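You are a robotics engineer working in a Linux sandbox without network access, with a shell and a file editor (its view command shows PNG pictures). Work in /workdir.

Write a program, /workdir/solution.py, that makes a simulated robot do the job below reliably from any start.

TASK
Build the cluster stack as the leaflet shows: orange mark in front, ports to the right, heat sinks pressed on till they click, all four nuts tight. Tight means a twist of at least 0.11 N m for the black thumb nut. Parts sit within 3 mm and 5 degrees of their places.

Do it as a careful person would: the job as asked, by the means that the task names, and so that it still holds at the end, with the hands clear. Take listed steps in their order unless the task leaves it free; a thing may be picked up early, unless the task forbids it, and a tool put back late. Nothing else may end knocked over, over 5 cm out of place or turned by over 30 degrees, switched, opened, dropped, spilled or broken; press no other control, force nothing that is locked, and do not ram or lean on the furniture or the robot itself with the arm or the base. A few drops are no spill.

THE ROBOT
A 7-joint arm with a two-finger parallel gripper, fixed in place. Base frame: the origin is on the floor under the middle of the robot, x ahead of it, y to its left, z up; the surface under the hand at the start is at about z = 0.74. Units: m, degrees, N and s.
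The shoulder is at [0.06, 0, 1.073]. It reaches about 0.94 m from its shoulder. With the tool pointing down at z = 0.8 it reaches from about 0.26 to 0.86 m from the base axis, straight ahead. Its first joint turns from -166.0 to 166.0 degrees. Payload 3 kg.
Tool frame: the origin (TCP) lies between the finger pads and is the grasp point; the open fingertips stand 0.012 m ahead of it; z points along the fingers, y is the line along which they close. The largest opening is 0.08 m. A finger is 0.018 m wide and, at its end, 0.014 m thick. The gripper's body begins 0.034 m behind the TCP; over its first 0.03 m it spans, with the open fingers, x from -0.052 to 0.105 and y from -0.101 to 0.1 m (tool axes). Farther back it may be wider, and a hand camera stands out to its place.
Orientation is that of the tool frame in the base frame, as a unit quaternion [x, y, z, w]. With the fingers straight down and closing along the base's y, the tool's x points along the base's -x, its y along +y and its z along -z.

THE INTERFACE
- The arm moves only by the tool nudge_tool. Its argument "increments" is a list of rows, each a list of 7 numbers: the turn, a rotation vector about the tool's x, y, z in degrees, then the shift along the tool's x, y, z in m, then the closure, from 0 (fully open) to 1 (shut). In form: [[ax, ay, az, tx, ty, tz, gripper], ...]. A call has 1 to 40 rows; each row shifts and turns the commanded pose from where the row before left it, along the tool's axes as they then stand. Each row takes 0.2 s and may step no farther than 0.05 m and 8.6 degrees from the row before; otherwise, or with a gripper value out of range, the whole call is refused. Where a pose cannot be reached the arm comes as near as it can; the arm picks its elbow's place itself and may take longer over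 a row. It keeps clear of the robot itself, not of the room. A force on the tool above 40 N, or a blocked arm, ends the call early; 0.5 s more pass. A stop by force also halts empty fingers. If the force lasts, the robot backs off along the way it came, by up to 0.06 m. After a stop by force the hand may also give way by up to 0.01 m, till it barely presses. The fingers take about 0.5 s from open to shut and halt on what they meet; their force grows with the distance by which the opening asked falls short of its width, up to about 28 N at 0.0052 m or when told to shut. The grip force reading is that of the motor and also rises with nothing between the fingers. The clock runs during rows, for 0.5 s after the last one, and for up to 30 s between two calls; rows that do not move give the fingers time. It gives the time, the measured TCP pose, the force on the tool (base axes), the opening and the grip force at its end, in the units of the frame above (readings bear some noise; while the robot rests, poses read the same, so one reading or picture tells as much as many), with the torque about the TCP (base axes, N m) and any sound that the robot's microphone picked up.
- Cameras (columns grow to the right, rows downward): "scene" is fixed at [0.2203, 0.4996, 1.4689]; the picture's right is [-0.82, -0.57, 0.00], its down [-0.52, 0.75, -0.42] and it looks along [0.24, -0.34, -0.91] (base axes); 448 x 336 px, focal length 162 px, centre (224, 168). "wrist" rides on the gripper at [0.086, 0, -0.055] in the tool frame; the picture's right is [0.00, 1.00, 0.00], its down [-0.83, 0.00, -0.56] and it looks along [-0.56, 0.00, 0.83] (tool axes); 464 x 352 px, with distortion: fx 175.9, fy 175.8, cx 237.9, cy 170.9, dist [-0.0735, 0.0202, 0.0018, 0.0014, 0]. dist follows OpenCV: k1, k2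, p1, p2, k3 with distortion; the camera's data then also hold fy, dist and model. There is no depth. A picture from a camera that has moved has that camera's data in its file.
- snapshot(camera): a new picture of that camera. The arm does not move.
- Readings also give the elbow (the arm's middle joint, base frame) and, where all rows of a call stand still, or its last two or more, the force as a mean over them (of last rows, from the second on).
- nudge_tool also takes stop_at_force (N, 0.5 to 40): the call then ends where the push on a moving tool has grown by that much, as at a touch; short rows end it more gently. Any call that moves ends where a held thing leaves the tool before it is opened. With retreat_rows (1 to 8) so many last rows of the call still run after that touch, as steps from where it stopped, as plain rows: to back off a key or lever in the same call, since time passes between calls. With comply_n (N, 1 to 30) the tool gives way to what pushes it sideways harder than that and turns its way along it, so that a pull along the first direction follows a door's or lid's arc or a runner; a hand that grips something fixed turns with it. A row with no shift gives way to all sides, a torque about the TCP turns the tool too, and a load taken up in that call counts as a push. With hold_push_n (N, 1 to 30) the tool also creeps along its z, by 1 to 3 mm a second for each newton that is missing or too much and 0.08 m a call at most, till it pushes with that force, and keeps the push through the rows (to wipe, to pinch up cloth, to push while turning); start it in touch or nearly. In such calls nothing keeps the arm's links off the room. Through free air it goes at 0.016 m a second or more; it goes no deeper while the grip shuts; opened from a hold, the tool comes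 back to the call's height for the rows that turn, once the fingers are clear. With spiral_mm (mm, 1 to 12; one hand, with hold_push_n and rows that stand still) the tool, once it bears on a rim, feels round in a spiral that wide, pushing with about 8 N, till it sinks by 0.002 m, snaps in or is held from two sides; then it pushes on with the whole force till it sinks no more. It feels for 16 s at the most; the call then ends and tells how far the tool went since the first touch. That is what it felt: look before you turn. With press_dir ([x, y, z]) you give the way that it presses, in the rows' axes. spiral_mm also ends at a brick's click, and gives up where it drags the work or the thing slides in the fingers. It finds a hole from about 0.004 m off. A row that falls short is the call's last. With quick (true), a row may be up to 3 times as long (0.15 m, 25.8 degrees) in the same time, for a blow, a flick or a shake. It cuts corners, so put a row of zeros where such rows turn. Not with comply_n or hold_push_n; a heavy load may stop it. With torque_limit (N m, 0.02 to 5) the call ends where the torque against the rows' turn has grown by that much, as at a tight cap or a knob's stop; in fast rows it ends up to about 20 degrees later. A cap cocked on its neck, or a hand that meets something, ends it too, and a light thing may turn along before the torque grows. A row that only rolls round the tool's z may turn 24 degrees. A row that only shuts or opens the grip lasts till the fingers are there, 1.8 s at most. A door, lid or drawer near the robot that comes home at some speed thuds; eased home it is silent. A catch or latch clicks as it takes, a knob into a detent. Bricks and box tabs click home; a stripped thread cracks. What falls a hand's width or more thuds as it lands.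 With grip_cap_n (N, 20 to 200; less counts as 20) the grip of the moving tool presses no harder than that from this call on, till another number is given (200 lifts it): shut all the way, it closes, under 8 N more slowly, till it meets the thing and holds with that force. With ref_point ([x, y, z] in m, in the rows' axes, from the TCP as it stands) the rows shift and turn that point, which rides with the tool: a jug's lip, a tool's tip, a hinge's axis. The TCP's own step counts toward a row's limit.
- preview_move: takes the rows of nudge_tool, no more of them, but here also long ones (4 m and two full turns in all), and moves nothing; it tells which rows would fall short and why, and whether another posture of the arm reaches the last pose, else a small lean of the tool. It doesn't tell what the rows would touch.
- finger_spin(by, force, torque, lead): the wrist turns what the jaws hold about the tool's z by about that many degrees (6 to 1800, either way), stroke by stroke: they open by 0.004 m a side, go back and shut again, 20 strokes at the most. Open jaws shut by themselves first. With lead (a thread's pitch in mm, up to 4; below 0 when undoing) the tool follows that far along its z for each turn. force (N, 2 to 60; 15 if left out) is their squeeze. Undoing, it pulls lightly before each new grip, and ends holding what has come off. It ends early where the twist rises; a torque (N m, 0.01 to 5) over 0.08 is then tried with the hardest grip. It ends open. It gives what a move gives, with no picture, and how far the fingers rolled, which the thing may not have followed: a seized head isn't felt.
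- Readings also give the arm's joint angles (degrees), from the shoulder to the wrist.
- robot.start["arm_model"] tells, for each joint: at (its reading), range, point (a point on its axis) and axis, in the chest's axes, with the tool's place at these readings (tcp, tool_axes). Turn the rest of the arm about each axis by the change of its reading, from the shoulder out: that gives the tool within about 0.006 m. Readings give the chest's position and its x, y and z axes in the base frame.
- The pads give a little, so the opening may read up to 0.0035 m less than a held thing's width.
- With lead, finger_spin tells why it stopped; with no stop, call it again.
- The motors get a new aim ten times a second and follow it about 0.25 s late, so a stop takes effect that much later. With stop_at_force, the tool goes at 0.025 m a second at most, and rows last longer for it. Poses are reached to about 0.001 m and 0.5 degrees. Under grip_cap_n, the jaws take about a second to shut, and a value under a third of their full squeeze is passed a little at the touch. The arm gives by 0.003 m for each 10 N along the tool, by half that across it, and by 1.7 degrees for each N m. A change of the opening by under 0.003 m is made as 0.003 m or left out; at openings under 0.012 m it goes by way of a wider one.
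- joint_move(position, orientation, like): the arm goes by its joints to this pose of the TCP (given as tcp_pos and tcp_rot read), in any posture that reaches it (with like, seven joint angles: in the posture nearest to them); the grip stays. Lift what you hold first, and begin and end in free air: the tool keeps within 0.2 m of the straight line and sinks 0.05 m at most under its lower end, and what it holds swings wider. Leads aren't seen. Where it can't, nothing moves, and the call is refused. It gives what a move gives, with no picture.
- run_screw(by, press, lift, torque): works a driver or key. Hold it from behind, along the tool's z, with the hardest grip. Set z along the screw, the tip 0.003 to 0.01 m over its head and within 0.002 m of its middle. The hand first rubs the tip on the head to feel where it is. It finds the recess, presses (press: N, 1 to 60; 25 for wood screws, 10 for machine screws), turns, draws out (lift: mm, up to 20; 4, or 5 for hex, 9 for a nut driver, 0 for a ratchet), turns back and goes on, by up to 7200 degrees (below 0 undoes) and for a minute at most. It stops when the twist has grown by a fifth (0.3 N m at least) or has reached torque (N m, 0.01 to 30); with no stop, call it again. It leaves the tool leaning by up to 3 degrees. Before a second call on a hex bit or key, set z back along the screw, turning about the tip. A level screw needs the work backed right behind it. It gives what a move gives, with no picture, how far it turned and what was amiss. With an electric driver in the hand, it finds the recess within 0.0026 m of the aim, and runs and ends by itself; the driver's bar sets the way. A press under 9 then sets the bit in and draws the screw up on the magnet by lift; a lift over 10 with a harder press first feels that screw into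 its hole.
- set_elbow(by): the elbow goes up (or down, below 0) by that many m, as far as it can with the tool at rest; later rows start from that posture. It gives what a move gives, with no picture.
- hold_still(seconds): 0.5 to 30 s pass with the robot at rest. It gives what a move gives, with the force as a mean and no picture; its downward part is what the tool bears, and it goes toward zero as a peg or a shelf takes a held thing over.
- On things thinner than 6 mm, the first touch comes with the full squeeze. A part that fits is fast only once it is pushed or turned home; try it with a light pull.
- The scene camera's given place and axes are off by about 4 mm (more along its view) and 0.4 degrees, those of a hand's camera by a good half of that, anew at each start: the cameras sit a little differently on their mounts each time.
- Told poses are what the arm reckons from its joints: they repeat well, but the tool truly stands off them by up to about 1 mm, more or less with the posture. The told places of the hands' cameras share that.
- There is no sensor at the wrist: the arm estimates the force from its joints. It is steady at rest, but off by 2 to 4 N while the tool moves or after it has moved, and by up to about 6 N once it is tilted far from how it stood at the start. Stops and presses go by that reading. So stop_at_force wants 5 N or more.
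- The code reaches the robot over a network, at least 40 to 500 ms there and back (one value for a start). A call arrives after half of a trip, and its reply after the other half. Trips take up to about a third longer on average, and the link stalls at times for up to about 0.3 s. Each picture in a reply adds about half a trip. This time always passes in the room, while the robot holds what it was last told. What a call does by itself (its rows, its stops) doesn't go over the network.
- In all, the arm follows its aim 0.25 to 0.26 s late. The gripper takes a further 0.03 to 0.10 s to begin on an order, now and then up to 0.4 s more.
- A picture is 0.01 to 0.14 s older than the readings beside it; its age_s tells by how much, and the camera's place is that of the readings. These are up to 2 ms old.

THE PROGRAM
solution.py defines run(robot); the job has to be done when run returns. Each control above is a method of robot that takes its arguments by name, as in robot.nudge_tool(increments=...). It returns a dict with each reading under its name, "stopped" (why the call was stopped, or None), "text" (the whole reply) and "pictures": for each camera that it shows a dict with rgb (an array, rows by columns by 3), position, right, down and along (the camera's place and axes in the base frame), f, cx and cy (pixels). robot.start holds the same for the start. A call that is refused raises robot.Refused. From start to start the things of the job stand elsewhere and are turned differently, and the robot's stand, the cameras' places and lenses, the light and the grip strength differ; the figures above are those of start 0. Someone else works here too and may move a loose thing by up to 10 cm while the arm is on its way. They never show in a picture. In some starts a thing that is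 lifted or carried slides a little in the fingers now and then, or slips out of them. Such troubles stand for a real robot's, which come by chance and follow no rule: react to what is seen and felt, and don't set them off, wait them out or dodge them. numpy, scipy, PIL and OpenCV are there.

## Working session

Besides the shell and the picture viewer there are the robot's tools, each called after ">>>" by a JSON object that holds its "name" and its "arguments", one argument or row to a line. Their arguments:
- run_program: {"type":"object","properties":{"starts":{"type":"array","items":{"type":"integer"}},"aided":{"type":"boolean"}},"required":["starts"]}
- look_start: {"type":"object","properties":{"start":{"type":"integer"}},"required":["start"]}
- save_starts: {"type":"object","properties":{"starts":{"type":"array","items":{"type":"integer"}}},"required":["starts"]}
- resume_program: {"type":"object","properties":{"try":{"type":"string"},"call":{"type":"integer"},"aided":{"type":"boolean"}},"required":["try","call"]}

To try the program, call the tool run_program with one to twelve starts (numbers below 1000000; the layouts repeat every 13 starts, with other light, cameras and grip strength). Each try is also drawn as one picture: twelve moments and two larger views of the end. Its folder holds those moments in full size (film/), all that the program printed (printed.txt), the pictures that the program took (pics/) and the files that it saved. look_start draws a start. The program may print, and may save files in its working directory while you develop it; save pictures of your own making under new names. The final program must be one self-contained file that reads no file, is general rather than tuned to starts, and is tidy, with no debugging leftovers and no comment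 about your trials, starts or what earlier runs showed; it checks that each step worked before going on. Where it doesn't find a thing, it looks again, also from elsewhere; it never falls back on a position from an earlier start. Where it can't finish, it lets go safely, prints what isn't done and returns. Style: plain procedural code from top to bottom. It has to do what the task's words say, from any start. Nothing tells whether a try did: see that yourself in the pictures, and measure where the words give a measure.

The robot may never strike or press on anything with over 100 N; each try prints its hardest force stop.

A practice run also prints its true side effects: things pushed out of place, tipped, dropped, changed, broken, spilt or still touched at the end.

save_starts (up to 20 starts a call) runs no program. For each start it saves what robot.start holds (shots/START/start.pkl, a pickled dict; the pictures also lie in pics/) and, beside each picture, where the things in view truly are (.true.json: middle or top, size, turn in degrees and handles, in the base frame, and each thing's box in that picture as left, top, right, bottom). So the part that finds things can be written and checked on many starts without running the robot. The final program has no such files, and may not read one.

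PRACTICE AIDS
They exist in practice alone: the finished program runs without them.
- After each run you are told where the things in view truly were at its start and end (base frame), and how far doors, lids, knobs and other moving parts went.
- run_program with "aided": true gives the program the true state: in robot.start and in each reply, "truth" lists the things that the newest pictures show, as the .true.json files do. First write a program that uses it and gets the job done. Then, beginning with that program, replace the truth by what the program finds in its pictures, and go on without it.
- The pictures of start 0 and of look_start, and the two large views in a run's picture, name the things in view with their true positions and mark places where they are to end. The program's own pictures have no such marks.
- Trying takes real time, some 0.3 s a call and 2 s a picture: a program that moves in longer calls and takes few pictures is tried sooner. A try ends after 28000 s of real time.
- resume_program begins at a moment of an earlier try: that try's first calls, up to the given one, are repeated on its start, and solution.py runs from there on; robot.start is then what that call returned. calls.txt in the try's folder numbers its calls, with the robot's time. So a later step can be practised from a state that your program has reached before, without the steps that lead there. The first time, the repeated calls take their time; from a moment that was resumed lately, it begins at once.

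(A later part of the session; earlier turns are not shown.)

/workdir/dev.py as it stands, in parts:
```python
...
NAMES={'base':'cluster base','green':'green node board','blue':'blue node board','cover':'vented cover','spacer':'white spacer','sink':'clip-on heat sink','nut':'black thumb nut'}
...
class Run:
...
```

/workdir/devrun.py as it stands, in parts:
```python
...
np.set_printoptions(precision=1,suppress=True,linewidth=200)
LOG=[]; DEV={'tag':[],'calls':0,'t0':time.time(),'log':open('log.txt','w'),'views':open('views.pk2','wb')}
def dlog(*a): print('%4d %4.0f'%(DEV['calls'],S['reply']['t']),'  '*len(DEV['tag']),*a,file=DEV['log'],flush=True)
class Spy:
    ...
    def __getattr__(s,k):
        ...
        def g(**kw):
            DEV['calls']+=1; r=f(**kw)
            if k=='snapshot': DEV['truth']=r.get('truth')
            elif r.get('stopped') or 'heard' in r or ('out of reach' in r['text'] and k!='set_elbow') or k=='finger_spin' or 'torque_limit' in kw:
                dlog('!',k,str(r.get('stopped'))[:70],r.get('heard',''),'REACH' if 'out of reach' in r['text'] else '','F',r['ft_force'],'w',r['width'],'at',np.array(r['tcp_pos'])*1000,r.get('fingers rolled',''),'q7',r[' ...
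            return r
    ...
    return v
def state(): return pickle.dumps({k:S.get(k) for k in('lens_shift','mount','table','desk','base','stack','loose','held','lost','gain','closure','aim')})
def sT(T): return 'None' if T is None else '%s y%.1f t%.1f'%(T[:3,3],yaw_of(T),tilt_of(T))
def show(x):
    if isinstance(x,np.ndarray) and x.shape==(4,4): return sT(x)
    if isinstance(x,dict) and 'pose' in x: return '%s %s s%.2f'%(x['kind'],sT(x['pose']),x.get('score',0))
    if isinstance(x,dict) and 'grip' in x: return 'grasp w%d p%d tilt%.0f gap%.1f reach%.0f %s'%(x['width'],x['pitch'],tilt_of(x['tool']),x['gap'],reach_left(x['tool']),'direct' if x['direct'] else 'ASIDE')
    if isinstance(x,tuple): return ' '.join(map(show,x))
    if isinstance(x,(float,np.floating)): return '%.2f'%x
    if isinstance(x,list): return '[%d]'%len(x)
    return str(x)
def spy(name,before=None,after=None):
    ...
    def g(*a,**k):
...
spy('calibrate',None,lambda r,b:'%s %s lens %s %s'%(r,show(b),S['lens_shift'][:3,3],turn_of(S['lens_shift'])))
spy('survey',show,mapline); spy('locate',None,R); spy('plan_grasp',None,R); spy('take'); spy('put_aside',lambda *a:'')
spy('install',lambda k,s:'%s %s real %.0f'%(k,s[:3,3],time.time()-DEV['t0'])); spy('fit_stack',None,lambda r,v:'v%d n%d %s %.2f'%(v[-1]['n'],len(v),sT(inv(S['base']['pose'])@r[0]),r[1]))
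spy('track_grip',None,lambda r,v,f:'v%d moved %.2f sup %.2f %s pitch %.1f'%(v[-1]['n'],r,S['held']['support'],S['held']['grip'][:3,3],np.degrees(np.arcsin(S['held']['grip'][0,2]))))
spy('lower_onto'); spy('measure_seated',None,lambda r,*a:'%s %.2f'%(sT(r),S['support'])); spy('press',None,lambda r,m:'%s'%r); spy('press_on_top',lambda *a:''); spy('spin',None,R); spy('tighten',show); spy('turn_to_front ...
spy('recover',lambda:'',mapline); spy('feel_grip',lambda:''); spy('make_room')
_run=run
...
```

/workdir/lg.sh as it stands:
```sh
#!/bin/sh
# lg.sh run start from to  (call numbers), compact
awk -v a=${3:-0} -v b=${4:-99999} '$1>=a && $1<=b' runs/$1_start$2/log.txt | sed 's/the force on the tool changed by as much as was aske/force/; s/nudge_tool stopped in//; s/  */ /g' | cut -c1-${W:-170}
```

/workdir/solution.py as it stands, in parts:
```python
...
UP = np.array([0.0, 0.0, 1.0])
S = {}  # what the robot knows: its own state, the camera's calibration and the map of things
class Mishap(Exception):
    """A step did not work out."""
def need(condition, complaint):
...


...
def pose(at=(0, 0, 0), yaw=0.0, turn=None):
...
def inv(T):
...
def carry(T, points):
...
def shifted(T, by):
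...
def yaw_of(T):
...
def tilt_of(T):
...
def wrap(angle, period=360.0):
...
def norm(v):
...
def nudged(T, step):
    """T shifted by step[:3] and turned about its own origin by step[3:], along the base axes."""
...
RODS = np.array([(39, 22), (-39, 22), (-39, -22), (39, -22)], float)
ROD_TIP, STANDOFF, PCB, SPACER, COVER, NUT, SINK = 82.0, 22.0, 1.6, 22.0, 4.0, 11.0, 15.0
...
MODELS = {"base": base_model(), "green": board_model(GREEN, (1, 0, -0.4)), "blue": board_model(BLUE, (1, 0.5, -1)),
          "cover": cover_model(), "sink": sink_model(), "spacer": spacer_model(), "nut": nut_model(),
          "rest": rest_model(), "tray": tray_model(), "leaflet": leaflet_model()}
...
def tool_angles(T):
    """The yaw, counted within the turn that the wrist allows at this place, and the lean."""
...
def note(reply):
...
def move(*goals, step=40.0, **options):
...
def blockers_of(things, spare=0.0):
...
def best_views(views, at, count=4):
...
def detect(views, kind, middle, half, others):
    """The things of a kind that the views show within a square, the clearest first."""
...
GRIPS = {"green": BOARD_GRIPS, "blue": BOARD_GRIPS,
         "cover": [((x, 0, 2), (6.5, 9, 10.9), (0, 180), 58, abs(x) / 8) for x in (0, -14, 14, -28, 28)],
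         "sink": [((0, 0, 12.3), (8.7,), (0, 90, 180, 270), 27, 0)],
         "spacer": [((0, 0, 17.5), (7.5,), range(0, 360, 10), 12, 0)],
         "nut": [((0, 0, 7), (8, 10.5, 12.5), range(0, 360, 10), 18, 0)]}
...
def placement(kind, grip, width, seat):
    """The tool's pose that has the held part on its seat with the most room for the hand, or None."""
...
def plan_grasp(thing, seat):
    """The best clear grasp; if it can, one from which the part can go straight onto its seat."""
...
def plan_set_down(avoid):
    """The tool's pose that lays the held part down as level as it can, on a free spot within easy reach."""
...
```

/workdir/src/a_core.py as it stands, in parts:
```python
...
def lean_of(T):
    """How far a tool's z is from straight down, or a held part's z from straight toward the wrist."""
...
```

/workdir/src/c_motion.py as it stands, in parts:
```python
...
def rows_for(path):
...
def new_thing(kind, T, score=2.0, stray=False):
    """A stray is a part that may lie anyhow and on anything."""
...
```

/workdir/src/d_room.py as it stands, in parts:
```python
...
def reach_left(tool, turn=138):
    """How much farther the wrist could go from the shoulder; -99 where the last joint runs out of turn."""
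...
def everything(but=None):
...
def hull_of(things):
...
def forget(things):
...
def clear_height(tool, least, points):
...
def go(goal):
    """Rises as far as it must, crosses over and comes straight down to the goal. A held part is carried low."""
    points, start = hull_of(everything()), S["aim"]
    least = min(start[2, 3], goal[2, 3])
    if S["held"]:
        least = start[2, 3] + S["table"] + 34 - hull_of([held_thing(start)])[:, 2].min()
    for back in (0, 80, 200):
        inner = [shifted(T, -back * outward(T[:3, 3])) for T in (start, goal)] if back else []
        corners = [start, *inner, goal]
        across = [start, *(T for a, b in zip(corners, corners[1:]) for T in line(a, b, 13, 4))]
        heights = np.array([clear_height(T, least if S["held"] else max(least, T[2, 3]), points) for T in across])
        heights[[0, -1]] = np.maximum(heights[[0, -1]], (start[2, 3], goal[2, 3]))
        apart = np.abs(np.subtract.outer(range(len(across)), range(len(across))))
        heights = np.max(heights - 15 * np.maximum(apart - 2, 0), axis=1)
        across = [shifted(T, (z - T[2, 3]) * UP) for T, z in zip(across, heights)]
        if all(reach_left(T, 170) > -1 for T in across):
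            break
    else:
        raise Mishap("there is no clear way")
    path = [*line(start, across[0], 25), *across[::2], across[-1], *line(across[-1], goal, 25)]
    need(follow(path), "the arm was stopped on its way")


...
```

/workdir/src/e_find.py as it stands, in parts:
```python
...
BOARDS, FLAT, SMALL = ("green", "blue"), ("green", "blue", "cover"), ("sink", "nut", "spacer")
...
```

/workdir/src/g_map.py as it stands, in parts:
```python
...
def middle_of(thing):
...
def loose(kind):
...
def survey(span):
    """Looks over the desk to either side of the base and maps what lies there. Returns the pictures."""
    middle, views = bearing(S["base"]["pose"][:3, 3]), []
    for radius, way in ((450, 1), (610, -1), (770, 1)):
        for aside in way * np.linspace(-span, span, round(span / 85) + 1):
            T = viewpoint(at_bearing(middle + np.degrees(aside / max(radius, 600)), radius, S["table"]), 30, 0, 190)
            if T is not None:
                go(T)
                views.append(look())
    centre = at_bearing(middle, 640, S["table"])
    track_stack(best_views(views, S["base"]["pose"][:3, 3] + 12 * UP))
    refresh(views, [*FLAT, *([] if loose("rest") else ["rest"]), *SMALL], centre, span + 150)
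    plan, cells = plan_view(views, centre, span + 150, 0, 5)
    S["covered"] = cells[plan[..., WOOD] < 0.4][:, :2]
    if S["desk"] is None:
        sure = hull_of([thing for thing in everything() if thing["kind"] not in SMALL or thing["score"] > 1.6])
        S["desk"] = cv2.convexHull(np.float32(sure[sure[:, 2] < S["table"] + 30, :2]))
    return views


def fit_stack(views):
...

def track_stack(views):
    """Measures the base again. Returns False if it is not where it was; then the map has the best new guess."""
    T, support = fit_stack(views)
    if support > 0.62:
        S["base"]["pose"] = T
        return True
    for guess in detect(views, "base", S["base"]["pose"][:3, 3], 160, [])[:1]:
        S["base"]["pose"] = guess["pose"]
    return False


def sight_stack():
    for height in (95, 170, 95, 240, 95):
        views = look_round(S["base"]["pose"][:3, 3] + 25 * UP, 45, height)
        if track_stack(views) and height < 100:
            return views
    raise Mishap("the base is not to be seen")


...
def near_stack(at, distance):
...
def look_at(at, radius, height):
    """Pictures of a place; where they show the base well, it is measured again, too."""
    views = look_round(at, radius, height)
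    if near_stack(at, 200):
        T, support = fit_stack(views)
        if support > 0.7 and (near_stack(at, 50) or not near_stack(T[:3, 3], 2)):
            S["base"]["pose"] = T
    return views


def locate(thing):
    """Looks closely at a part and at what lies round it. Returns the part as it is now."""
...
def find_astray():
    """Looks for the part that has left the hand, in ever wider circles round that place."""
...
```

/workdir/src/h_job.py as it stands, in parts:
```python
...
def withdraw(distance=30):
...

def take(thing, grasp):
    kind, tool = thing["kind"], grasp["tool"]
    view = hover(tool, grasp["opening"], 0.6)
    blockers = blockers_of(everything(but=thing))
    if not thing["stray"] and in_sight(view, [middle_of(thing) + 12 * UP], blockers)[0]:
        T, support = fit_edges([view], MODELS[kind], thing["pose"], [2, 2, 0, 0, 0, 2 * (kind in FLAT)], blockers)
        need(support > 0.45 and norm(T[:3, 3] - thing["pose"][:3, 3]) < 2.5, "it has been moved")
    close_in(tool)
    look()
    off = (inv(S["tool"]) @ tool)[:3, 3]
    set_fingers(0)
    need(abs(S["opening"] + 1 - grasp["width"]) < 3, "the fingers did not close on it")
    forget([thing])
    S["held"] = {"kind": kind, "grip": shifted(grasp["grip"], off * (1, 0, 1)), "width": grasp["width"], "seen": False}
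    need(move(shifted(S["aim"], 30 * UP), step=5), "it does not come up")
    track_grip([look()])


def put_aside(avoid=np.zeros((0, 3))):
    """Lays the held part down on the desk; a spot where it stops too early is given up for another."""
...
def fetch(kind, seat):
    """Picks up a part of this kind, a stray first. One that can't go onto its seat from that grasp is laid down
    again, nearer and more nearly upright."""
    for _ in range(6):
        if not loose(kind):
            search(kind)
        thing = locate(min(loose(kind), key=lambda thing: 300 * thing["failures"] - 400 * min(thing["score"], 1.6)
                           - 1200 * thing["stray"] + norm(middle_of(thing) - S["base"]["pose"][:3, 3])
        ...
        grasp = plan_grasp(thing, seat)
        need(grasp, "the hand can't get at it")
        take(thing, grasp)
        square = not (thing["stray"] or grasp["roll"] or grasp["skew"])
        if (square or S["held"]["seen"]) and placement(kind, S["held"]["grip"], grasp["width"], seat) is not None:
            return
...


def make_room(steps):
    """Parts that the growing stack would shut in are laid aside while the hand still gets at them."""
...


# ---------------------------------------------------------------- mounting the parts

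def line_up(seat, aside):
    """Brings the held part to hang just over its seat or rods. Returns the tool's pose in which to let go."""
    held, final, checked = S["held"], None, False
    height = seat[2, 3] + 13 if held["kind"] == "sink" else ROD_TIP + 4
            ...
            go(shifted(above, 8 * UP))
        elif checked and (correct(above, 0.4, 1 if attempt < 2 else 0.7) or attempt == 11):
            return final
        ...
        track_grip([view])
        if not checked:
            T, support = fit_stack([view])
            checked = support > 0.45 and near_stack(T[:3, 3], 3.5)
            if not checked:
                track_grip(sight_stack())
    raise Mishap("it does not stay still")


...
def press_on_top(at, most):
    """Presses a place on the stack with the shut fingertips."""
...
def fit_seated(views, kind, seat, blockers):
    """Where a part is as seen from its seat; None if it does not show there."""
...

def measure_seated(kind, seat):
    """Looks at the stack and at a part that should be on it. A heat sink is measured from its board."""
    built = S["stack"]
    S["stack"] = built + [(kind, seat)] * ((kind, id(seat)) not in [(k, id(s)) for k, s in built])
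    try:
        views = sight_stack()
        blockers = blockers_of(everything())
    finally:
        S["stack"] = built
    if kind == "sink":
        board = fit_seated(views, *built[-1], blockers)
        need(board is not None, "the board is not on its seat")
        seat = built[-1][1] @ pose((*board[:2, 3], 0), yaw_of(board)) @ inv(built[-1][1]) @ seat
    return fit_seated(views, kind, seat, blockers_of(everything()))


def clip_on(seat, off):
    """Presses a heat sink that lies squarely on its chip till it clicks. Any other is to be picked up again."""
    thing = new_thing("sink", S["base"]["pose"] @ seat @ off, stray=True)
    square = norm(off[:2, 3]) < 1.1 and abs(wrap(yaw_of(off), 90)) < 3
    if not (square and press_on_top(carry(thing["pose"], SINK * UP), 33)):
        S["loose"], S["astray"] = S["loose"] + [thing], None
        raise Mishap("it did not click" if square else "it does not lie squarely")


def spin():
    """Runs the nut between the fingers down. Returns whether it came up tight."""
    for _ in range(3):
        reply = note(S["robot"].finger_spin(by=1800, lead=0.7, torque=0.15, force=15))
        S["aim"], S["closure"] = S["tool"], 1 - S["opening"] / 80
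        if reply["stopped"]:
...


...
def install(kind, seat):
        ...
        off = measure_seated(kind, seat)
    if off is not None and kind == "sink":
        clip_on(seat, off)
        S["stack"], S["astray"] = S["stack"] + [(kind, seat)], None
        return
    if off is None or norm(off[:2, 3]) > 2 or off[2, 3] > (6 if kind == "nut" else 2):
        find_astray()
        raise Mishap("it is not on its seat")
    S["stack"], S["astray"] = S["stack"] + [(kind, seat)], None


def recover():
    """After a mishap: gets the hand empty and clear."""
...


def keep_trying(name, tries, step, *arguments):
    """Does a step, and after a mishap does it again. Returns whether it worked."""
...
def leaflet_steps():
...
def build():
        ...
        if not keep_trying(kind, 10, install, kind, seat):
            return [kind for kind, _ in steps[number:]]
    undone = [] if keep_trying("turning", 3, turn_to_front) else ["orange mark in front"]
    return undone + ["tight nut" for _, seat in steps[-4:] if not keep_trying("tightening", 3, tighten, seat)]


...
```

```bash
cd /workdir; python3 - <<'E'
def sub(f,a,b,n=1):
    s=open(f).read(); assert s.count(a)>=1,(f,a); open(f,'w').write(s.replace(a,b) if n==0 else s.replace(a,b,n))
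def cut(f,a,b,new):
    s=open(f).read(); i=s.index(a); j=s.index(b,i) if b else len(s); open(f,'w').write(s[:i]+new+s[j:])
f='src/d_room.py'
sub(f,'least = min(start[2, 3], goal[2, 3])','least = max(start[2, 3], goal[2, 3])')
sub(f,'clear_height(T, least if S["held"] else max(least, T[2, 3]), points)','clear_height(T, least, points)')
f='src/g_map.py'
cut(f,'def track_stack','def sight_stack','''def base_shift(T):
    """How far the rods would be from where the map has them if the base stood at T."""
    rods = np.column_stack([RODS, np.zeros(4)])
    return norm(carry(T, rods) - carry(S["base"]["pose"], rods)).max()


def track_stack(views, error=0.0):
    """Measures the base again, from views that may err by so much. Returns False if it is not about where it was;
    then the map has the best new guess."""
    T, support = fit_stack(views)
    if support > 0.62:
        if base_shift(T) > error:
            S["base"]["pose"] = T
        return True
    for guess in detect(views, "base", S["base"]["pose"][:3, 3], 160, [])[:1]:
        S["base"]["pose"] = guess["pose"]
    return False


''')
sub(f,'''track_stack(best_views(views, S["base"]["pose"][:3, 3] + 12 * UP))''','''track_stack(best_views(views, S["base"]["pose"][:3, 3] + 12 * UP), 2)''')
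sub(f,'''if support > 0.7 and (near_stack(at, 50) or not near_stack(T[:3, 3], 2)):''','''if support > 0.7 and base_shift(T) > (1 if near_stack(at, 50) else 2.5):''')
f='src/h_job.py'
cut(f,'def make_room','# ---------------------------------------------------------------- mounting','''def gets_shut_in(thing, steps):
    """Whether the hand gets at a part now, but hardly once the stack has grown to its step."""
    if thing["kind"] not in GRIPS or not near_stack(middle_of(thing), 170):
        return False
    built, S["stack"] = S["stack"], steps[:max(k for k, (kind, _) in enumerate(steps) if kind == thing["kind"])]
    later, S["stack"] = plan_grasp(thing), built
    return (later is None or later["gap"] < 3.5) and plan_grasp(thing) is not None


def make_room(steps):
    """Lays aside the parts that the growing stack would shut in."""
    if S["astray"]:
        find_astray()
    for _ in range(6):
        thing = next((thing for thing in S["loose"] if gets_shut_in(thing, steps)), None)
        if thing is None:
            return
        thing = locate(thing)
        take(thing, plan_grasp(thing))
        put_aside(hull_of([thing]))


''')
sub(f,'''        need(grasp, "the hand can't get at it")
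        take(thing, grasp)
        square''','''        take(thing, grasp)
        square''')
sub(f,'''def take(thing, grasp):
''','''def take(thing, grasp):
    need(grasp, "the hand can't get at it")
''')
sub(f,'''held, final, checked = S["held"], None, False''','''held, final = S["held"], None''')
sub(f,'''elif checked and (correct''','''elif attempt and (correct''')
sub(f,'''        if not checked:
            T, support = fit_stack([view])
            checked = support > 0.45 and near_stack(T[:3, 3], 3.5)
            if not checked:
                track_grip(sight_stack())
''','''        if attempt == 0:
            T, support = fit_stack([view])
            if support < 0.45 or base_shift(T) > 3.5:
                track_grip(sight_stack())
''')
cut(f,'def measure_seated','def spin','''def measure_seated(kind, seat):
    """Looks at the stack and at a part that should be on it. A heat sink is measured from its board."""
    built, S["stack"] = S["stack"], S["stack"] + [(kind, seat)]
    try:
        views, blockers = sight_stack(), blockers_of(everything())
    finally:
        S["stack"] = built
    if kind == "sink":
        board, level = [step for step in built if step[0] in BOARDS][-1]
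        off = fit_seated(views, board, level, blockers)
        need(off is not None, "the board is not on its seat")
        seat = level @ pose((*off[:2, 3], 0), yaw_of(off)) @ inv(level) @ seat
    return fit_seated(views, kind, seat, blockers_of(everything()))


def clip_on(seat, off):
    """Presses a heat sink that lies squarely on its chip till it clicks. Any other is to be picked up again."""
    thing = new_thing("sink", S["base"]["pose"] @ seat @ off, stray=True)
    square = norm(off[:2, 3]) < 1.1 and off[2, 3] < 2.8 and abs(wrap(yaw_of(off), 90)) < 3
    if not (square and press_on_top(carry(thing["pose"], SINK * UP), 33)):
        S["loose"], S["astray"] = S["loose"] + [thing], None
        raise Mishap("it did not click" if square else "it does not lie squarely")


def check_clipped(seat):
    off = measure_seated("sink", seat)
    need(off is not None and norm(off[:3, 3]) < 2, "it is not on its chip")


''')
cut(f,'''    if off is not None and kind == "sink":''','def recover','''    if off is not None and kind == "sink":
        clip_on(seat, off)
    elif off is None or norm(off[:2, 3]) > 2 or off[2, 3] > (6 if kind == "nut" else 2):
        find_astray()
        raise Mishap("it is not on its seat")
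    S["stack"], S["astray"] = S["stack"] + [(kind, seat)], None


''')
sub(f,'''            return [kind for kind, _ in steps[number:]]
''','''            return [kind for kind, _ in steps[number:]]
        if kind == "sink" and not keep_trying(kind, 3, check_clipped, seat):
            return [kind for kind, _ in steps[number:]]
''')

f='devrun.py'
sub(f,"'held','lost','gain'","'held','astray','gain'")
cut(f,"    if isinstance(x,dict) and 'pose' in x","    if isinstance(x,tuple)","""    if isinstance(x,dict) and 'pose' in x: return '%s%s %s s%.2f%s'%('STRAY '*x['stray'],x['kind'],sT(x['pose']),x.get('score',0),tru(x))
    if isinstance(x,dict) and 'grip' in x: return 'grasp w%d slant%.0f lean%.0f lead%.1f r%d k%d gap%.1f reach%.0f c%.1f'%(x['width'],lean_of(x['grip']),lean_of(x['tool']),x['lead'],x['roll'],x['skew'],x['gap'],reach_left(x['tool']),x['cost'])
""")
sub(f,"def show(x):","""NAMES={'green':'green node board','blue':'blue node board','cover':'vented cover','spacer':'white spacer','sink':'clip-on heat sink','nut':'black thumb nut'}
def tru(x):
    L=[t for tr in DEV['truths'][-4:] for t in tr or [] if t['name']==NAMES.get(x['kind'])]
    if not L or not x['stray']: return ''
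    t=min(L,key=lambda t:norm(np.array(t['centre'])*1000-middle_of(x))); return ' |true d%s t%s y%s'%(np.array(t['centre'])*1000-middle_of(x),t['tilt'],t['yaw'])
def show(x):""")
sub(f,"DEV={'tag':[],","DEV={'tag':[],'truths':[],")
sub(f,"DEV['truth']=r.get('truth')","DEV['truth']=r.get('truth'); DEV['truths'].append(DEV['truth'])\n            elif k=='preview_move': DEV.get('pv',0)<6 and dlog('preview',r['text'][:200]); DEV['pv']=DEV.get('pv',0)+1")
cut(f,"spy('track_grip'","spy('lower_onto')","""_tg=track_grip
def track_grip(v):
    r=_tg(v); g=S['held']['grip']
    if r[0]>.5 or r[1]<.7 or DEV['tag'][-1:]==['take']: dlog('grip v%d moved %.2f sup %.2f %s lean %.1f'%(v[-1]['n'],*r,g[:3,3],lean_of(g)))
    return r
spy('line_up',None,lambda r,*a:'v%d'%len(LOG)); spy('find_astray',lambda:show(S['astray']),lambda r:show(S['loose'][-1])); spy('search',show,mapline)
spy('detect_strays',None,lambda r,V,k,*a:'v%d-%d '%(V[0]['n'],V[-1]['n'])+' ; '.join(map(show,r[:3])))
spy('fit_seated',None,lambda r,V,k,*a:'v%d %s %s %.2f'%(V[-1]['n'],k,sT(r),S['support']))
""")
sub(f,""" spy('measure_seated',None,lambda r,*a:'%s %.2f'%(sT(r),S['support']));""","")
sub(f,"spy('recover',lambda:'',mapline)","spy('recover',lambda:'')")
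sub(f,"spy('plan_grasp',None,R);","spy('gets_shut_in'); _pg=plan_grasp; spy('plan_grasp',None,R); _pg2=plan_grasp; plan_grasp=lambda *a:(_pg if 'gets_shut_in' in DEV['tag'] else _pg2)(*a);")
E
cat > inject.py <<'E'


# ---- dev fault injection (not part of the final program)
P_DROP={'green':.5,'blue':.5,'cover':.6,'sink':.5,'spacer':.25,'nut':.4}; P_ODD=.35
_follow=follow; _install=install; _spin=spin
def install(kind,seat):
    if 'dice' not in DEV: DEV['dice']=np.random.default_rng(int(S['robot'].start['pictures']['wrist']['rgb'].sum()))
    if DEV.get('step')!=len(S['stack']): DEV['step']=len(S['stack']); DEV['drop']=DEV['dice'].random()<P_DROP[kind]
    _install(kind,seat)
def follow(path,opening=None,rest=0,**o):
    d=DEV.get('dice')
    if S['held'] and DEV.get('drop') and not o and len(path)>6 and 'take' not in DEV['tag']:
        DEV['drop']=False; k=d.integers(0,len(path)); w=S['held']['width']; c=S['closure']; odd=d.random()<P_ODD
        if odd:
            k=min(k,3); _follow(path[:k+1]); T=S['aim']; y,_=tool_angles(T)
            up=shifted(T,(S['table']+150-T[2,3])*UP); move(up); move(nudged(up,np.r_[0,0,0,up[:3,1]*d.choice([-1,1])*d.uniform(25,45)])); path=[S['aim']]; k=0
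        elif k: _follow(path[:k])
        tail=(list(path[k:k+3])+[path[-1]]*3)[:3]; rows=rows_for(tail+[tail[-1]]*4)
        for r in rows[:3]: r[6]=float(np.clip(1-(w+10)/80,0,1))
        dlog('INJECT',S['held']['kind'],'odd' if odd else '%d/%d'%(k,len(path)),'at',S['aim'][:3,3],'from stack %.0f'%norm(S['aim'][:2,3]-S['base']['pose'][:2,3]))
        h=S['held']; note(S['robot'].nudge_tool(increments=rows[:3])); S['aim']=tail[-1]
        return _follow([tail[-1]]*2)
    return _follow(path,opening,rest,**o)
def spin():
    note(S['robot'].finger_spin(by=180,lead=0.7,torque=0.15,force=15)); S['aim'],S['closure']=S['tool'],1-S['opening']/80; withdraw()
    turn=-45-S['reply']['joint angles'][6]; follow([S['aim']@pose(yaw=turn*s) for s in np.linspace(0,1,int(abs(turn)/15)+2)])
def turn_to_front(): pass
def tighten(seat): pass
E
cat > build.sh <<'E'
#!/bin/sh
cat src/*.py devrun.py $1 > solution.py && python3 -m py_compile solution.py && python3 -m pyflakes solution.py 2>/dev/null | head
E
sh build.sh inject.py
cat > q.py <<'E'
from dev import *
import time
class Rb:
    def preview_move(s,increments): return {'text':'ok'}
def st(r,i):
    r.state(i); S['robot']=Rb(); S['opening']=80; S['view']=r[i]; S['tool']=S['aim']; S['covered']=np.zeros((1,2)); S['held']=None
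    for t in S['loose']: t['stray']=False
def sh(g): return g and 'w%d slant%.0f lean%.0f lead%.1f r%d k%d gap%.1f c%.1f'%(g['width'],lean_of(g['grip']),lean_of(g['tool']),g['lead'],g['roll'],g['skew'],g['gap'],g['cost'])
steps=leaflet_steps()
r=Run(25,26); st(r,27)
def test(t,n):
    S['stack']=steps[:n]; S['held']=None; t0=time.time(); g=plan_grasp(t,steps[n][1]); t1=time.time()-t0
    o=''
    if g:
        p=placement(t['kind'],g['grip'],g['width'],steps[n][1]); o='rise %s'%(None if p is None else round((p@g['grip'])[2,3]-740-steps[n][1][2,3],1))
        S['held']=dict(kind=t['kind'],grip=g['grip'],width=g['width']); S['tool']=S['aim']=g['tool']; t0=time.time(); T=plan_set_down(hull_of([t])); o+=' down lean%.0f tilt%.0f %s %.1fs'%(lean_of(T),tilt_of(T@g['grip']),T[:3,3].round(),time.time()-t0)
    print(t['kind'],'t%.0f'%tilt_of(t['pose']),sh(g),'%.1fs'%t1,o)
for k,n in (('green',0),('sink',1),('spacer',2),('blue',6),('sink',7),('cover',12),('nut',13)): test(loose(k)[0],n)
def rest(k,turn,yaw,at=(480,250)):
    T=pose((*at,0),yaw)@pose(turn=turn); T=shifted(T,(740-carry(T,MODELS[k]['hull'])[:,2].min())*UP); return new_thing(k,T,stray=True)
forget(loose('green'))
for yaw in (0,90,200):
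  for k,turn,n in (('green',(0,190,0),0),('sink',(0,90,0),1),('sink',(0,180,0),1),('spacer',(0,90,0),2),('nut',(0,90,0),13),('cover',(0,0,0),12)): test(rest(k,turn,yaw),n)
E
python3 q.py
```

```text
green t0 w21 slant0 lean0 lead7.5 r0 k0 gap15.0 c0.0 0.1s rise 0.3 down lean0 tilt0 [388. 659. 758.] 0.1s
sink t0 w27 slant0 lean0 lead7.0 r0 k0 gap15.0 c0.0 0.1s rise 5.3 down lean0 tilt0 [585. 310. 757.] 0.0s
spacer t0 w12 slant0 lean0 lead7.5 r0 k0 gap8.0 c0.0 0.2s rise 8.3 down lean0 tilt0 [300. 685. 765.] 0.0s
blue t0 w21 slant0 lean0 lead7.5 r0 k0 gap6.3 c0.0 0.1s rise 0.3 down lean0 tilt0 [330. 671. 758.] 0.1s
sink t0 w27 slant0 lean0 lead7.0 r0 k0 gap15.0 c0.0 0.1s rise 2.3 down lean0 tilt0 [585. 310. 757.] 0.0s
cover t0 w58 slant0 lean0 lead6.5 r0 k0 gap13.1 c0.0 0.5s rise 0.3 down lean0 tilt0 [360. 670. 752.] 0.0s
nut t0 w18 slant0 lean0 lead8.0 r0 k0 gap15.0 c0.0 0.1s rise 0.3 down lean0 tilt0 [570. 295. 755.] 0.0s
green t170 w58 slant115 lean55 lead7.0 r0 k0 gap15.0 c33.4 0.2s rise None down lean56 tilt59 [348. 652. 814.] 0.1s
sink t90 w27 slant60 lean30 lead7.0 r0 k-12 gap6.7 c9.7 0.1s rise None down lean51 tilt9 [413. 277. 757.] 0.1s
sink t180 w27 slant155 lean25 lead7.0 r0 k0 gap8.9 c39.2 0.1s rise None down lean53 tilt102 [412. 295. 759.] 0.1s
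spacer t90 w12 slant65 lean25 lead7.5 r0 k0 gap11.5 c7.8 0.5s rise None down lean56 tilt9 [562. 262. 763.] 0.1s
nut t90 w18 slant65 lean25 lead8.0 r0 k0 gap9.7 c9.2 0.4s rise None down lean50 tilt15 [589. 306. 755.] 0.1s
cover t0 w58 slant0 lean0 lead6.5 r0 k0 gap6.8 c1.0 0.5s rise 0.3 down lean0 tilt0 [360. 670. 752.] 0.0s
green t170 w58 slant140 lean30 lead7.0 r0 k0 gap11.5 c38.5 0.4s rise None down lean62 tilt78 [584. 320. 803.] 0.0s
sink t90 w27 slant40 lean50 lead7.0 r0 k0 gap5.4 c9.5 0.1s rise None down lean28 tilt12 [404. 293. 759.] 0.0s
sink t180 w27 slant155 lean25 lead7.0 r0 k0 gap15.0 c39.2 0.1s rise None down lean53 tilt102 [412. 295. 759.] 0.1s
spacer t90 w12 slant65 lean25 lead7.5 r0 k0 gap15.0 c7.8 0.5s rise None down lean56 tilt9 [562. 262. 763.] 0.1s
nut t90 w18 slant65 lean25 lead8.0 r0 k0 gap15.0 c9.2 0.4s rise None down lean50 tilt15 [589. 306. 755.] 0.1s
cover t0 w58 slant0 lean0 lead6.5 r0 k0 gap15.0 c1.0 0.5s rise 0.3 down lean0 tilt0 [360. 670. 752.] 0.0s
green t170 w58 slant115 lean55 lead7.0 r0 k0 gap3.7 c33.4 0.2s rise None down lean56 tilt59 [580. 289. 814.] 0.1s
sink t90 w27 slant60 lean30 lead7.0 r0 k0 gap10.8 c8.2 0.1s rise None down lean51 tilt9 [591. 305. 757.] 0.1s
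sink t180 w27 slant155 lean25 lead7.0 r0 k0 gap7.3 c39.2 0.1s rise None down lean53 tilt102 [400. 291. 759.] 0.1s
spacer t90 w12 slant65 lean25 lead7.5 r0 k0 gap15.0 c7.8 0.5s rise None down lean56 tilt9 [562. 262. 763.] 0.1s
nut t90 w18 slant65 lean25 lead8.0 r0 k0 gap12.8 c9.2 0.4s rise None down lean50 tilt15 [589. 306. 755.] 0.1s
cover t0 w58 slant0 lean0 lead6.5 r0 k0 gap4.9 c2.8 0.4s rise 0.3 down lean0 tilt0 [362. 656. 752.] 0.0s
```

>>> {"name": "run_program", "arguments": {
  "starts": [27,32,37,38],
  "aided": true
}}

```text
start 27: the program ran to its end; ended at 639 s after 368 calls; force stops 0; side effects: none; picture: runs/026_start27/film.png
truly, at the start (base frame, m): cluster base middle [0.425, 0.535, 0.781], turned 131.0 degrees; green node board middle [0.605, 0.424, 0.764], turned 73.0 degrees; white spacer middle [0.256, 0.684, 0.751], turned 19.0 degrees; white spacer middle [0.225, 0.624, 0.751], turned -88.0 degrees; white spacer middle [0.186, 0.534, 0.751], turned 63.0 degrees; white spacer middle [0.358, 0.453, 0.751], turned -173.0 degrees; blue node board middle [0.239, 0.761, 0.749], turned 45.0 degrees; white spacer middle [0.108, 0.627, 0.751], turned 49.0 degrees; white spacer middle [0.218, 0.468, 0.751], turned 161.0 degrees; white spacer middle [0.288, 0.499, 0.751], turned 4.0 degrees; white spacer middle [0.258, 0.574, 0.751], turned -49.0 degrees; vented cover middle [0.524, 0.575, 0.758], turned -41.0 degrees; clip-on heat sink middle [0.559, 0.395, 0.747], turned 96.0 degrees; clip-on heat sink middle [0.617, 0.36, 0.747], turned 155.0 degrees; black thumb nut middle [0.393, 0.424, 0.745], turned -21.0 degrees; black thumb nut middle [0.358, 0.35, 0.745], turned -55.0 degrees
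truly, at the end (base frame, m): cluster base middle [0.425, 0.535, 0.781], turned 131.0 degrees; green node board middle [0.444, 0.541, 0.794], turned 131.0 degrees; white spacer middle [0.256, 0.684, 0.751], turned 19.0 degrees; white spacer middle [0.225, 0.624, 0.751], turned -88.0 degrees; white spacer middle [0.186, 0.534, 0.751], turned 63.0 degrees; white spacer middle [0.358, 0.453, 0.751], turned -173.0 degrees; blue node board middle [0.239, 0.761, 0.749], turned 45.0 degrees; white spacer middle [0.108, 0.627, 0.751], turned 49.0 degrees; white spacer middle [0.218, 0.468, 0.751], turned 161.0 degrees; white spacer middle [0.288, 0.499, 0.751], turned 4.0 degrees; white spacer middle [0.258, 0.574, 0.751], turned -49.0 degrees; vented cover middle [0.524, 0.575, 0.758], turned -41.0 degrees; clip-on heat sink middle [0.617, 0.36, 0.747], turned 155.0 degrees; black thumb nut middle [0.393, 0.424, 0.745], turned -21.0 degrees; black thumb nut middle [0.358, 0.35, 0.745], turned -55.0 degrees; black thumb nut middle [0.398, 0.305, 0.745], turned 82.0 degrees
truly, parts that move: kitchen scale tare button slides from 0 (shut) to 2 (open) mm: -0 at the start, -0 to -0 on the way, -0 at the end; charger lid turns from 0 (shut) to 110 (open) degrees: -0 at the start, -0 to -0 on the way, -0 at the end
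green: it slipped out of the fingers
green: the base is not to be seen
green: the base is not to be seen
green: the base is not to be seen
green: the base is not to be seen
green: the base is not to be seen
green: the base is not to be seen
green: the base is not to be seen
green: the base is not to be seen
green: the base is not to be seen
Not done: green, sink, spacer, spacer, spacer, spacer, blue, sink, spacer, spacer, spacer, spacer, cover, nut, nut, nut, nut

start 32: the program ran to its end; ended at 84 s after 42 calls; force stops 0; side effects: none; picture: runs/026_start32/film.png
truly, at the start (base frame, m): cluster base middle [0.397, 0.406, 0.781], turned 151.0 degrees; green node board middle [0.614, 0.415, 0.758], turned 87.0 degrees; white spacer middle [0.279, 0.332, 0.751], turned -114.0 degrees; white spacer middle [0.206, 0.605, 0.751], turned 36.0 degrees; white spacer middle [0.403, 0.502, 0.751], turned -138.0 degrees; blue node board middle [0.35, 0.627, 0.765], turned -142.0 degrees; white spacer middle [0.407, 0.537, 0.751], turned -27.0 degrees; white spacer middle [0.311, 0.504, 0.751], turned -77.0 degrees; vented cover middle [0.454, 0.618, 0.758], turned 1.0 degrees; clip-on heat sink middle [0.599, 0.552, 0.747], turned 11.0 degrees; clip-on heat sink middle [0.67, 0.537, 0.747], turned -147.0 degrees; grey tray middle [0.02, 0.525, 0.752], turned 0.0 degrees
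truly, at the end (base frame, m): cluster base middle [0.397, 0.406, 0.781], turned 151.0 degrees; green node board middle [0.614, 0.415, 0.758], turned 87.0 degrees; white spacer middle [0.516, 0.482, 0.751], turned -162.0 degrees; white spacer middle [0.279, 0.332, 0.751], turned -114.0 degrees; white spacer middle [0.206, 0.605, 0.751], turned 36.0 degrees; white spacer middle [0.403, 0.502, 0.751], turned -138.0 degrees; blue node board middle [0.35, 0.627, 0.765], turned -142.0 degrees; white spacer middle [0.453, 0.546, 0.751], turned 121.0 degrees; white spacer middle [0.407, 0.537, 0.751], turned -27.0 degrees; white spacer middle [0.311, 0.504, 0.751], turned -77.0 degrees; white spacer middle [0.525, 0.57, 0.751], turned -52.0 degrees; vented cover middle [0.454, 0.618, 0.758], turned 1.0 degrees; clip-on heat sink middle [0.599, 0.552, 0.747], turned 11.0 degrees; clip-on heat sink middle [0.67, 0.537, 0.747], turned -147.0 degrees; black thumb nut middle [0.598, 0.483, 0.745], turned 19.0 degrees; black thumb nut middle [0.681, 0.392, 0.745], turned -25.0 degrees
base: the arm was stopped on its way
base: the arm was stopped on its way
Not done: the whole stack

start 37: the program ran to its end; ended at 1093 s after 608 calls; force stops 0; side effects: none; picture: runs/026_start37/film.png
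truly, at the start (base frame, m): cluster base middle [0.404, 0.556, 0.781], turned -47.0 degrees; green node board middle [0.636, 0.4, 0.76], turned -146.0 degrees; white spacer middle [0.356, 0.706, 0.751], turned -115.0 degrees; white spacer middle [0.436, 0.426, 0.751], turned -59.0 degrees; white spacer middle [0.368, 0.413, 0.751], turned -174.0 degrees; white spacer middle [0.505, 0.559, 0.751], turned -92.0 degrees; blue node board middle [0.275, 0.592, 0.749], turned -135.0 degrees; white spacer middle [0.485, 0.472, 0.751], turned 120.0 degrees; white spacer middle [0.19, 0.62, 0.751], turned 154.0 degrees; white spacer middle [0.373, 0.473, 0.751], turned 78.0 degrees; white spacer middle [0.131, 0.656, 0.751], turned 78.0 degrees; vented cover middle [0.531, 0.675, 0.758], turned -39.0 degrees; clip-on heat sink middle [0.487, 0.608, 0.747], turned -15.0 degrees; clip-on heat sink middle [0.614, 0.423, 0.747], turned -76.0 degrees; black thumb nut middle [0.406, 0.384, 0.745], turned -81.0 degrees
truly, at the end (base frame, m): cluster base middle [0.404, 0.556, 0.781], turned -47.0 degrees; green node board middle [0.404, 0.555, 0.771], turned -47.0 degrees; white spacer middle [0.356, 0.706, 0.751], turned -115.0 degrees; white spacer middle [0.505, 0.559, 0.751], turned -92.0 degrees; blue node board middle [0.404, 0.555, 0.794], turned -47.0 degrees; white spacer middle [0.19, 0.62, 0.751], turned 154.0 degrees; white spacer middle [0.131, 0.656, 0.751], turned 78.0 degrees; vented cover middle [0.531, 0.675, 0.758], turned -39.0 degrees; clip-on heat sink middle [0.396, 0.56, 0.795], turned -137.0 degrees; black thumb nut middle [0.406, 0.384, 0.745], turned -81.0 degrees; black thumb nut middle [0.541, 0.514, 0.745], turned -45.0 degrees; board rest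 middle [0.531, 0.675, 0.748], turned -39.0 degrees; cluster leaflet middle [0.612, 0.864, 0.873], turned -51.0 degrees
truly, parts that move: charger lid turns from 0 (shut) to 110 (open) degrees: -0 at the start, -0 to -0 on the way, -0 at the end; kitchen scale tare button slides from 0 (shut) to 2 (open) mm: -0 at the start, -0 to -0 on the way, -0 at the end
green: it slipped out of the fingers
green: it is not on its seat
sink: it slipped out of the fingers
sink: it is not on its seat
spacer: it slipped out of the fingers
spacer: it is not on its seat
sink: it slipped out of the fingers
sink: it is not on its seat
sink: it is not on its chip
sink: it is not on its chip
sink: it is not on its chip
Not done: sink, spacer, spacer, spacer, spacer, cover, nut, nut, nut, nut

start 38: the program ran to its end; ended at 699 s after 285 calls; force stops 0; side effects: none; picture: runs/026_start38/film.png
truly, at the start (base frame, m): cluster base middle [0.462, 0.484, 0.781], turned -63.0 degrees; green node board middle [0.684, 0.436, 0.769], turned 27.0 degrees; white spacer middle [0.322, 0.481, 0.751], turned -53.0 degrees; white spacer middle [0.32, 0.601, 0.751], turned -176.0 degrees; white spacer middle [0.388, 0.372, 0.751], turned 127.0 degrees; white spacer middle [0.242, 0.552, 0.751], turned 44.0 degrees; blue node board middle [0.34, 0.751, 0.752], turned -67.0 degrees; white spacer middle [0.316, 0.531, 0.751], turned 7.0 degrees; white spacer middle [0.305, 0.57, 0.751], turned 128.0 degrees; white spacer middle [0.358, 0.401, 0.751], turned 29.0 degrees; white spacer middle [0.279, 0.48, 0.751], turned -65.0 degrees; vented cover middle [0.506, 0.613, 0.758], turned -40.0 degrees; clip-on heat sink middle [0.539, 0.368, 0.747], turned -73.0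 degrees; clip-on heat sink middle [0.675, 0.446, 0.747], turned -66.0 degrees; black thumb nut middle [0.561, 0.436, 0.745], turned 21.0 degrees; black thumb nut middle [0.487, 0.332, 0.745], turned 26.0 degrees
truly, at the end (base frame, m): cluster base middle [0.462, 0.484, 0.781], turned -63.0 degrees; green node board middle [0.759, 0.481, 0.749], turned 32.0 degrees; blue node board middle [0.34, 0.751, 0.752], turned -67.0 degrees; vented cover middle [0.506, 0.613, 0.758], turned -40.0 degrees; clip-on heat sink middle [0.47, 0.469, 0.759], turned -66.0 degrees; clip-on heat sink middle [0.459, 0.492, 0.767], turned 24.0 degrees; black thumb nut middle [0.561, 0.436, 0.745], turned 21.0 degrees; black thumb nut middle [0.487, 0.332, 0.745], turned 26.0 degrees; black thumb nut middle [0.413, 0.291, 0.745], turned -52.0 degrees; board rest middle [0.506, 0.613, 0.748], turned -40.0 degrees; cluster leaflet middle [0.592, 0.772, 0.873], turned -49.0 degrees
truly, parts that move: kitchen scale tare button slides from 0 (shut) to 2 (open) mm: -0 at the start, -0 to -0 on the way, -0 at the end; charger lid turns from 0 (shut) to 110 (open) degrees: -0 at the start, -0 to -0 on the way, -0 at the end
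green: it slipped out of the fingers
sink: it slipped out of the fingers
sink: it is not on its seat
sink: the fingers did not close on it
sink: the fingers did not close on it
sink: the fingers did not close on it
sink: the fingers did not close on it
sink: it is not on its seat
sink: it is not to be seen where it was
sink: the hand can't get at it
sink: the fingers did not close on it
Not done: sink, spacer, spacer, spacer, spacer, blue, sink, spacer, spacer, spacer, spacer, cover, nut, nut, nut, nut
```

```bash
cd /workdir; sh lg.sh 026 32; sh lg.sh 026 27 0 110 | grep -v "survey ->"; echo; sh lg.sh 026 38 50 200 | grep -v "survey ->"
```

```text
 20 38 ! nudge_tool None REACH F [1.7, -0.3, 1.9] w 0.0802 at [409.2 417.4 860.8] q7 42.2 Tz 0.1 0.01
 20 40 MISHAP the arm was stopped on its way v10
 20 40 recover v10 
 21 40 ! nudge_tool None REACH F [0.9, 1.1, 0.3] w 0.0802 at [411.3 418.5 867.6] q7 42.8 Tz 0.01 0.01
 40 79 ! nudge_tool None REACH F [2.2, 2.5, -1.5] w 0.0802 at [408.6 416.8 860.3] q7 41.6 Tz -0.07 -0.06
 40 81 MISHAP the arm was stopped on its way v19
 40 81 recover v19 
 41 81 ! nudge_tool None REACH F [1.2, 0.7, 0.5] w 0.0802 at [412.5 419.9 879.8] q7 42.5 Tz -0.06 -0.13
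 42 84 end real 68 cpu 6 mem 152
 29 50 calibrate -> True base [425.4 535.6 740. ] y130.6 t0.0 s0.83 lens [ 1.7 -0.5 2.3] [ 0.2 0.1 -0.1]
 29 50 survey v15 330
 59 94 fit_stack -> v21 n4 [ 0.1 -0. 0.1] y-0.0 t0.0 0.96
 59 94 install v30 green [ 0. 0. 22.] real 90
 65 116 locate -> green [605.3 423.4 755.6] y72.7 t0.4 s1.64
 65 116 plan_grasp -> grasp w21 slant0 lean0 lead7.5 r0 k0 gap6.1 reach78 c0.0
 75 135 grip v36 moved 0.50 sup 0.93 [ -0.7 -37.4 19. ] lean 0.1
 76 135 ! row 12: the held thing left the tool; the commanded pose is F [0.4, 0.8, 2.1] w 0.0 at [401. 562.6 857.8] q7 17.6 Tz 0.13 0.08
 76 138 MISHAP it slipped out of the fingers v37
 76 138 recover v37 
 78 140 install v37 green [ 0. 0. 22.] real 126
 84 150 fit_stack -> v39 n3 [ 0.1 -0.6 0. ] y0.1 t0.0 0.56
 90 161 fit_stack -> v42 n3 [-0. -0.3 -0.1] y0.1 t0.0 0.65
 97 172 fit_stack -> v45 n3 [ 0.1 -0.1 -0. ] y-0.2 t0.0 0.57
 103 183 fit_stack -> v48 n3 [-0.2 -0.3 -0.1] y-0.2 t0.0 0.67
 110 195 fit_stack -> v51 n3 [0.3 0.1 0.1] y-0.1 t0.0 0.58
 110 195 MISHAP the base is not to be seen v52
 110 195 recover v52 

 59 107 fit_stack -> v17 n4 [ 0.2 -0.8 0.2] y-0.0 t0.0 0.85
 59 107 install v30 green [ 0. 0. 22.] real 98
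 66 132 locate -> green [679.2 434.1 762.2] y26.9 t28.2 s1.91
 66 132 plan_grasp -> grasp w30 slant35 lean7 lead7.5 r0 k0 gap9.2 reach26 c6.3
 80 151 grip v38 moved 0.34 sup 0.93 [-36.8 0. -5.3] lean 35.1
 80 151 put_aside v39 
 81 151 preview every row is in reach
 82 153 INJECT green 2/23 at [713.1 451.2 796. ] from stack 254
 84 156 MISHAP it slipped out of the fingers v39
 84 156 recover v39 
 86 159 install v39 green [ 0. 0. 22.] real 133
 92 170 fit_stack -> v41 n3 [ 0.2 -0.2 -0.1] y-0.1 t0.0 0.95
 92 170 fit_seated -> v41 green [-0.1 -0. -1.5] y0.1 t0.3 0.60
 92 170 install v42 sink [-8. -2. 24.] real 143
 98 184 fit_stack -> v44 n3 [-0. -0.6 0.1] y0.2 t0.0 0.97
 98 184 locate -> sink [538.5 368.2 740. ] y17.5 t0.0 s1.75
 98 184 plan_grasp -> grasp w27 slant0 lean0 lead7.0 r0 k0 gap15.0 reach190 c0.0
 112 201 grip v50 moved 0.38 sup 0.97 [ 0.3 0.2 17.2] lean 0.2
 113 203 INJECT sink 7/12 at [469.9 469.8 855.3] from stack 16
 114 203 ! nudge_tool None thud F [-0.4, -1.0, 0.9] w 0.037 at [454.3 490.4 839.1] q7 -55.8 Tz -0.03 -0.02
 115 206 MISHAP it slipped out of the fingers v51
 115 206 recover v51 
 117 209 install v51 sink [-8. -2. 24.] real 169
 124 221 fit_stack -> v53 n3 [-0.1 0.1 -0.1] y-0.1 t0.0 0.95
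 124 221 fit_seated -> v53 green [-0.2 -0.1 -1. ] y0.1 t0.5 0.75
 124 221 fit_seated -> v53 sink None 0.37
 124 221 find_astray v54 STRAY sink [455.5 489.5 821.5] y27.0 t0.2 s2.00 |true d[ 13.6 -20.5 -70. ] t0 y-65.0
 130 233 fit_stack -> v56 n3 [-0. 0.1 -0.2] y0.1 t0.0 0.95
 130 233 detect_strays -> v54-56 
 136 259 fit_stack -> v59 n3 [ 0. 0.1 -0.2] y0.1 t0.0 0.95
 136 259 detect_strays -> v54-59 STRAY sink [720.5 468.1 766.3] y111.8 t148.9 s0.56 |true d[-44.3 -20. -12.9] t0 y-65.0
 136 259 find_astray -> STRAY sink [720.5 468.1 766.3] y111.8 t148.9 s0.56 |true d[-44.3 -20. -12.9] t0 y-65.0
 136 259 MISHAP it is not on its seat v60
 136 259 recover v60 
 137 282 install v60 sink [-8. -2. 24.] real 244
 143 295 detect_strays -> v60-62 STRAY sink [731.7 472.7 762.8] y61.3 t125.4 s0.58 |true d[-53.6 -23.4 -11.5] t0 y-65.0
 143 295 locate -> STRAY sink [731.7 472.7 762.8] y61.3 t125.4 s0.58 |true d[-53.6 -23.4 -11.5] t0 y-65.0
 144 295 preview every row is in reach
 144 295 plan_grasp -> grasp w27 slant100 lean30 lead7.0 r0 k0 gap15.0 reach51 c19.2
 152 327 MISHAP the fingers did not close on it v66
 152 327 recover v66 
 154 330 install v66 sink [-8. -2. 24.] real 291
 160 343 detect_strays -> v66-68 STRAY sink [735.2 476.9 762.9] y66.1 t125.6 s0.57 |true d[-57.1 -27.6 -11.6] t0 y-65.0
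 160 343 locate -> STRAY sink [735.2 476.9 762.9] y66.1 t125.6 s0.57 |true d[-57.1 -27.6 -11.6] t0 y-65.0
 161 343 preview every row is in reach
 161 343 plan_grasp -> grasp w27 slant100 lean32 lead7.0 r0 k0 gap14.8 reach44 c19.5
 169 373 MISHAP the fingers did not close on it v72
 169 373 recover v72 
 171 377 install v72 sink [-8. -2. 24.] real 336
 177 389 detect_strays -> v72-74 STRAY sink [734.3 478.8 764. ] y118.2 t118.8 s0.54 |true d[-57.3 -28.5 -13.4] t0 y-66.0
 177 389 locate -> STRAY sink [734.3 478.8 764. ] y118.2 t118.8 s0.54 |true d[-57.3 -28.5 -13.4] t0 y-66.0
 178 389 preview every row is in reach
 178 389 plan_grasp -> grasp w27 slant100 lean30 lead13.0 r0 k12 gap2.1 reach46 c23.7
 190 424 MISHAP the fingers did not close on it v80
 190 424 recover v80 
 192 427 install v80 sink [-8. -2. 24.] real 385
 198 439 detect_strays -> v80-82 STRAY sink [763.6 472.8 763.2] y104.2 t127.3 s0.59 |true d[-86.3 -24.2 -11.6] t0 y-66.0
 198 439 locate -> STRAY sink [763.6 472.8 763.2] y104.2 t127.3 s0.59 |true d[-86.3 -24.2 -11.6] t0 y-66.0
 199 439 preview every row is in reach
 199 439 plan_grasp -> grasp w27 slant100 lean32 lead7.0 r0 k33 gap4.3 reach40 c24.0
```

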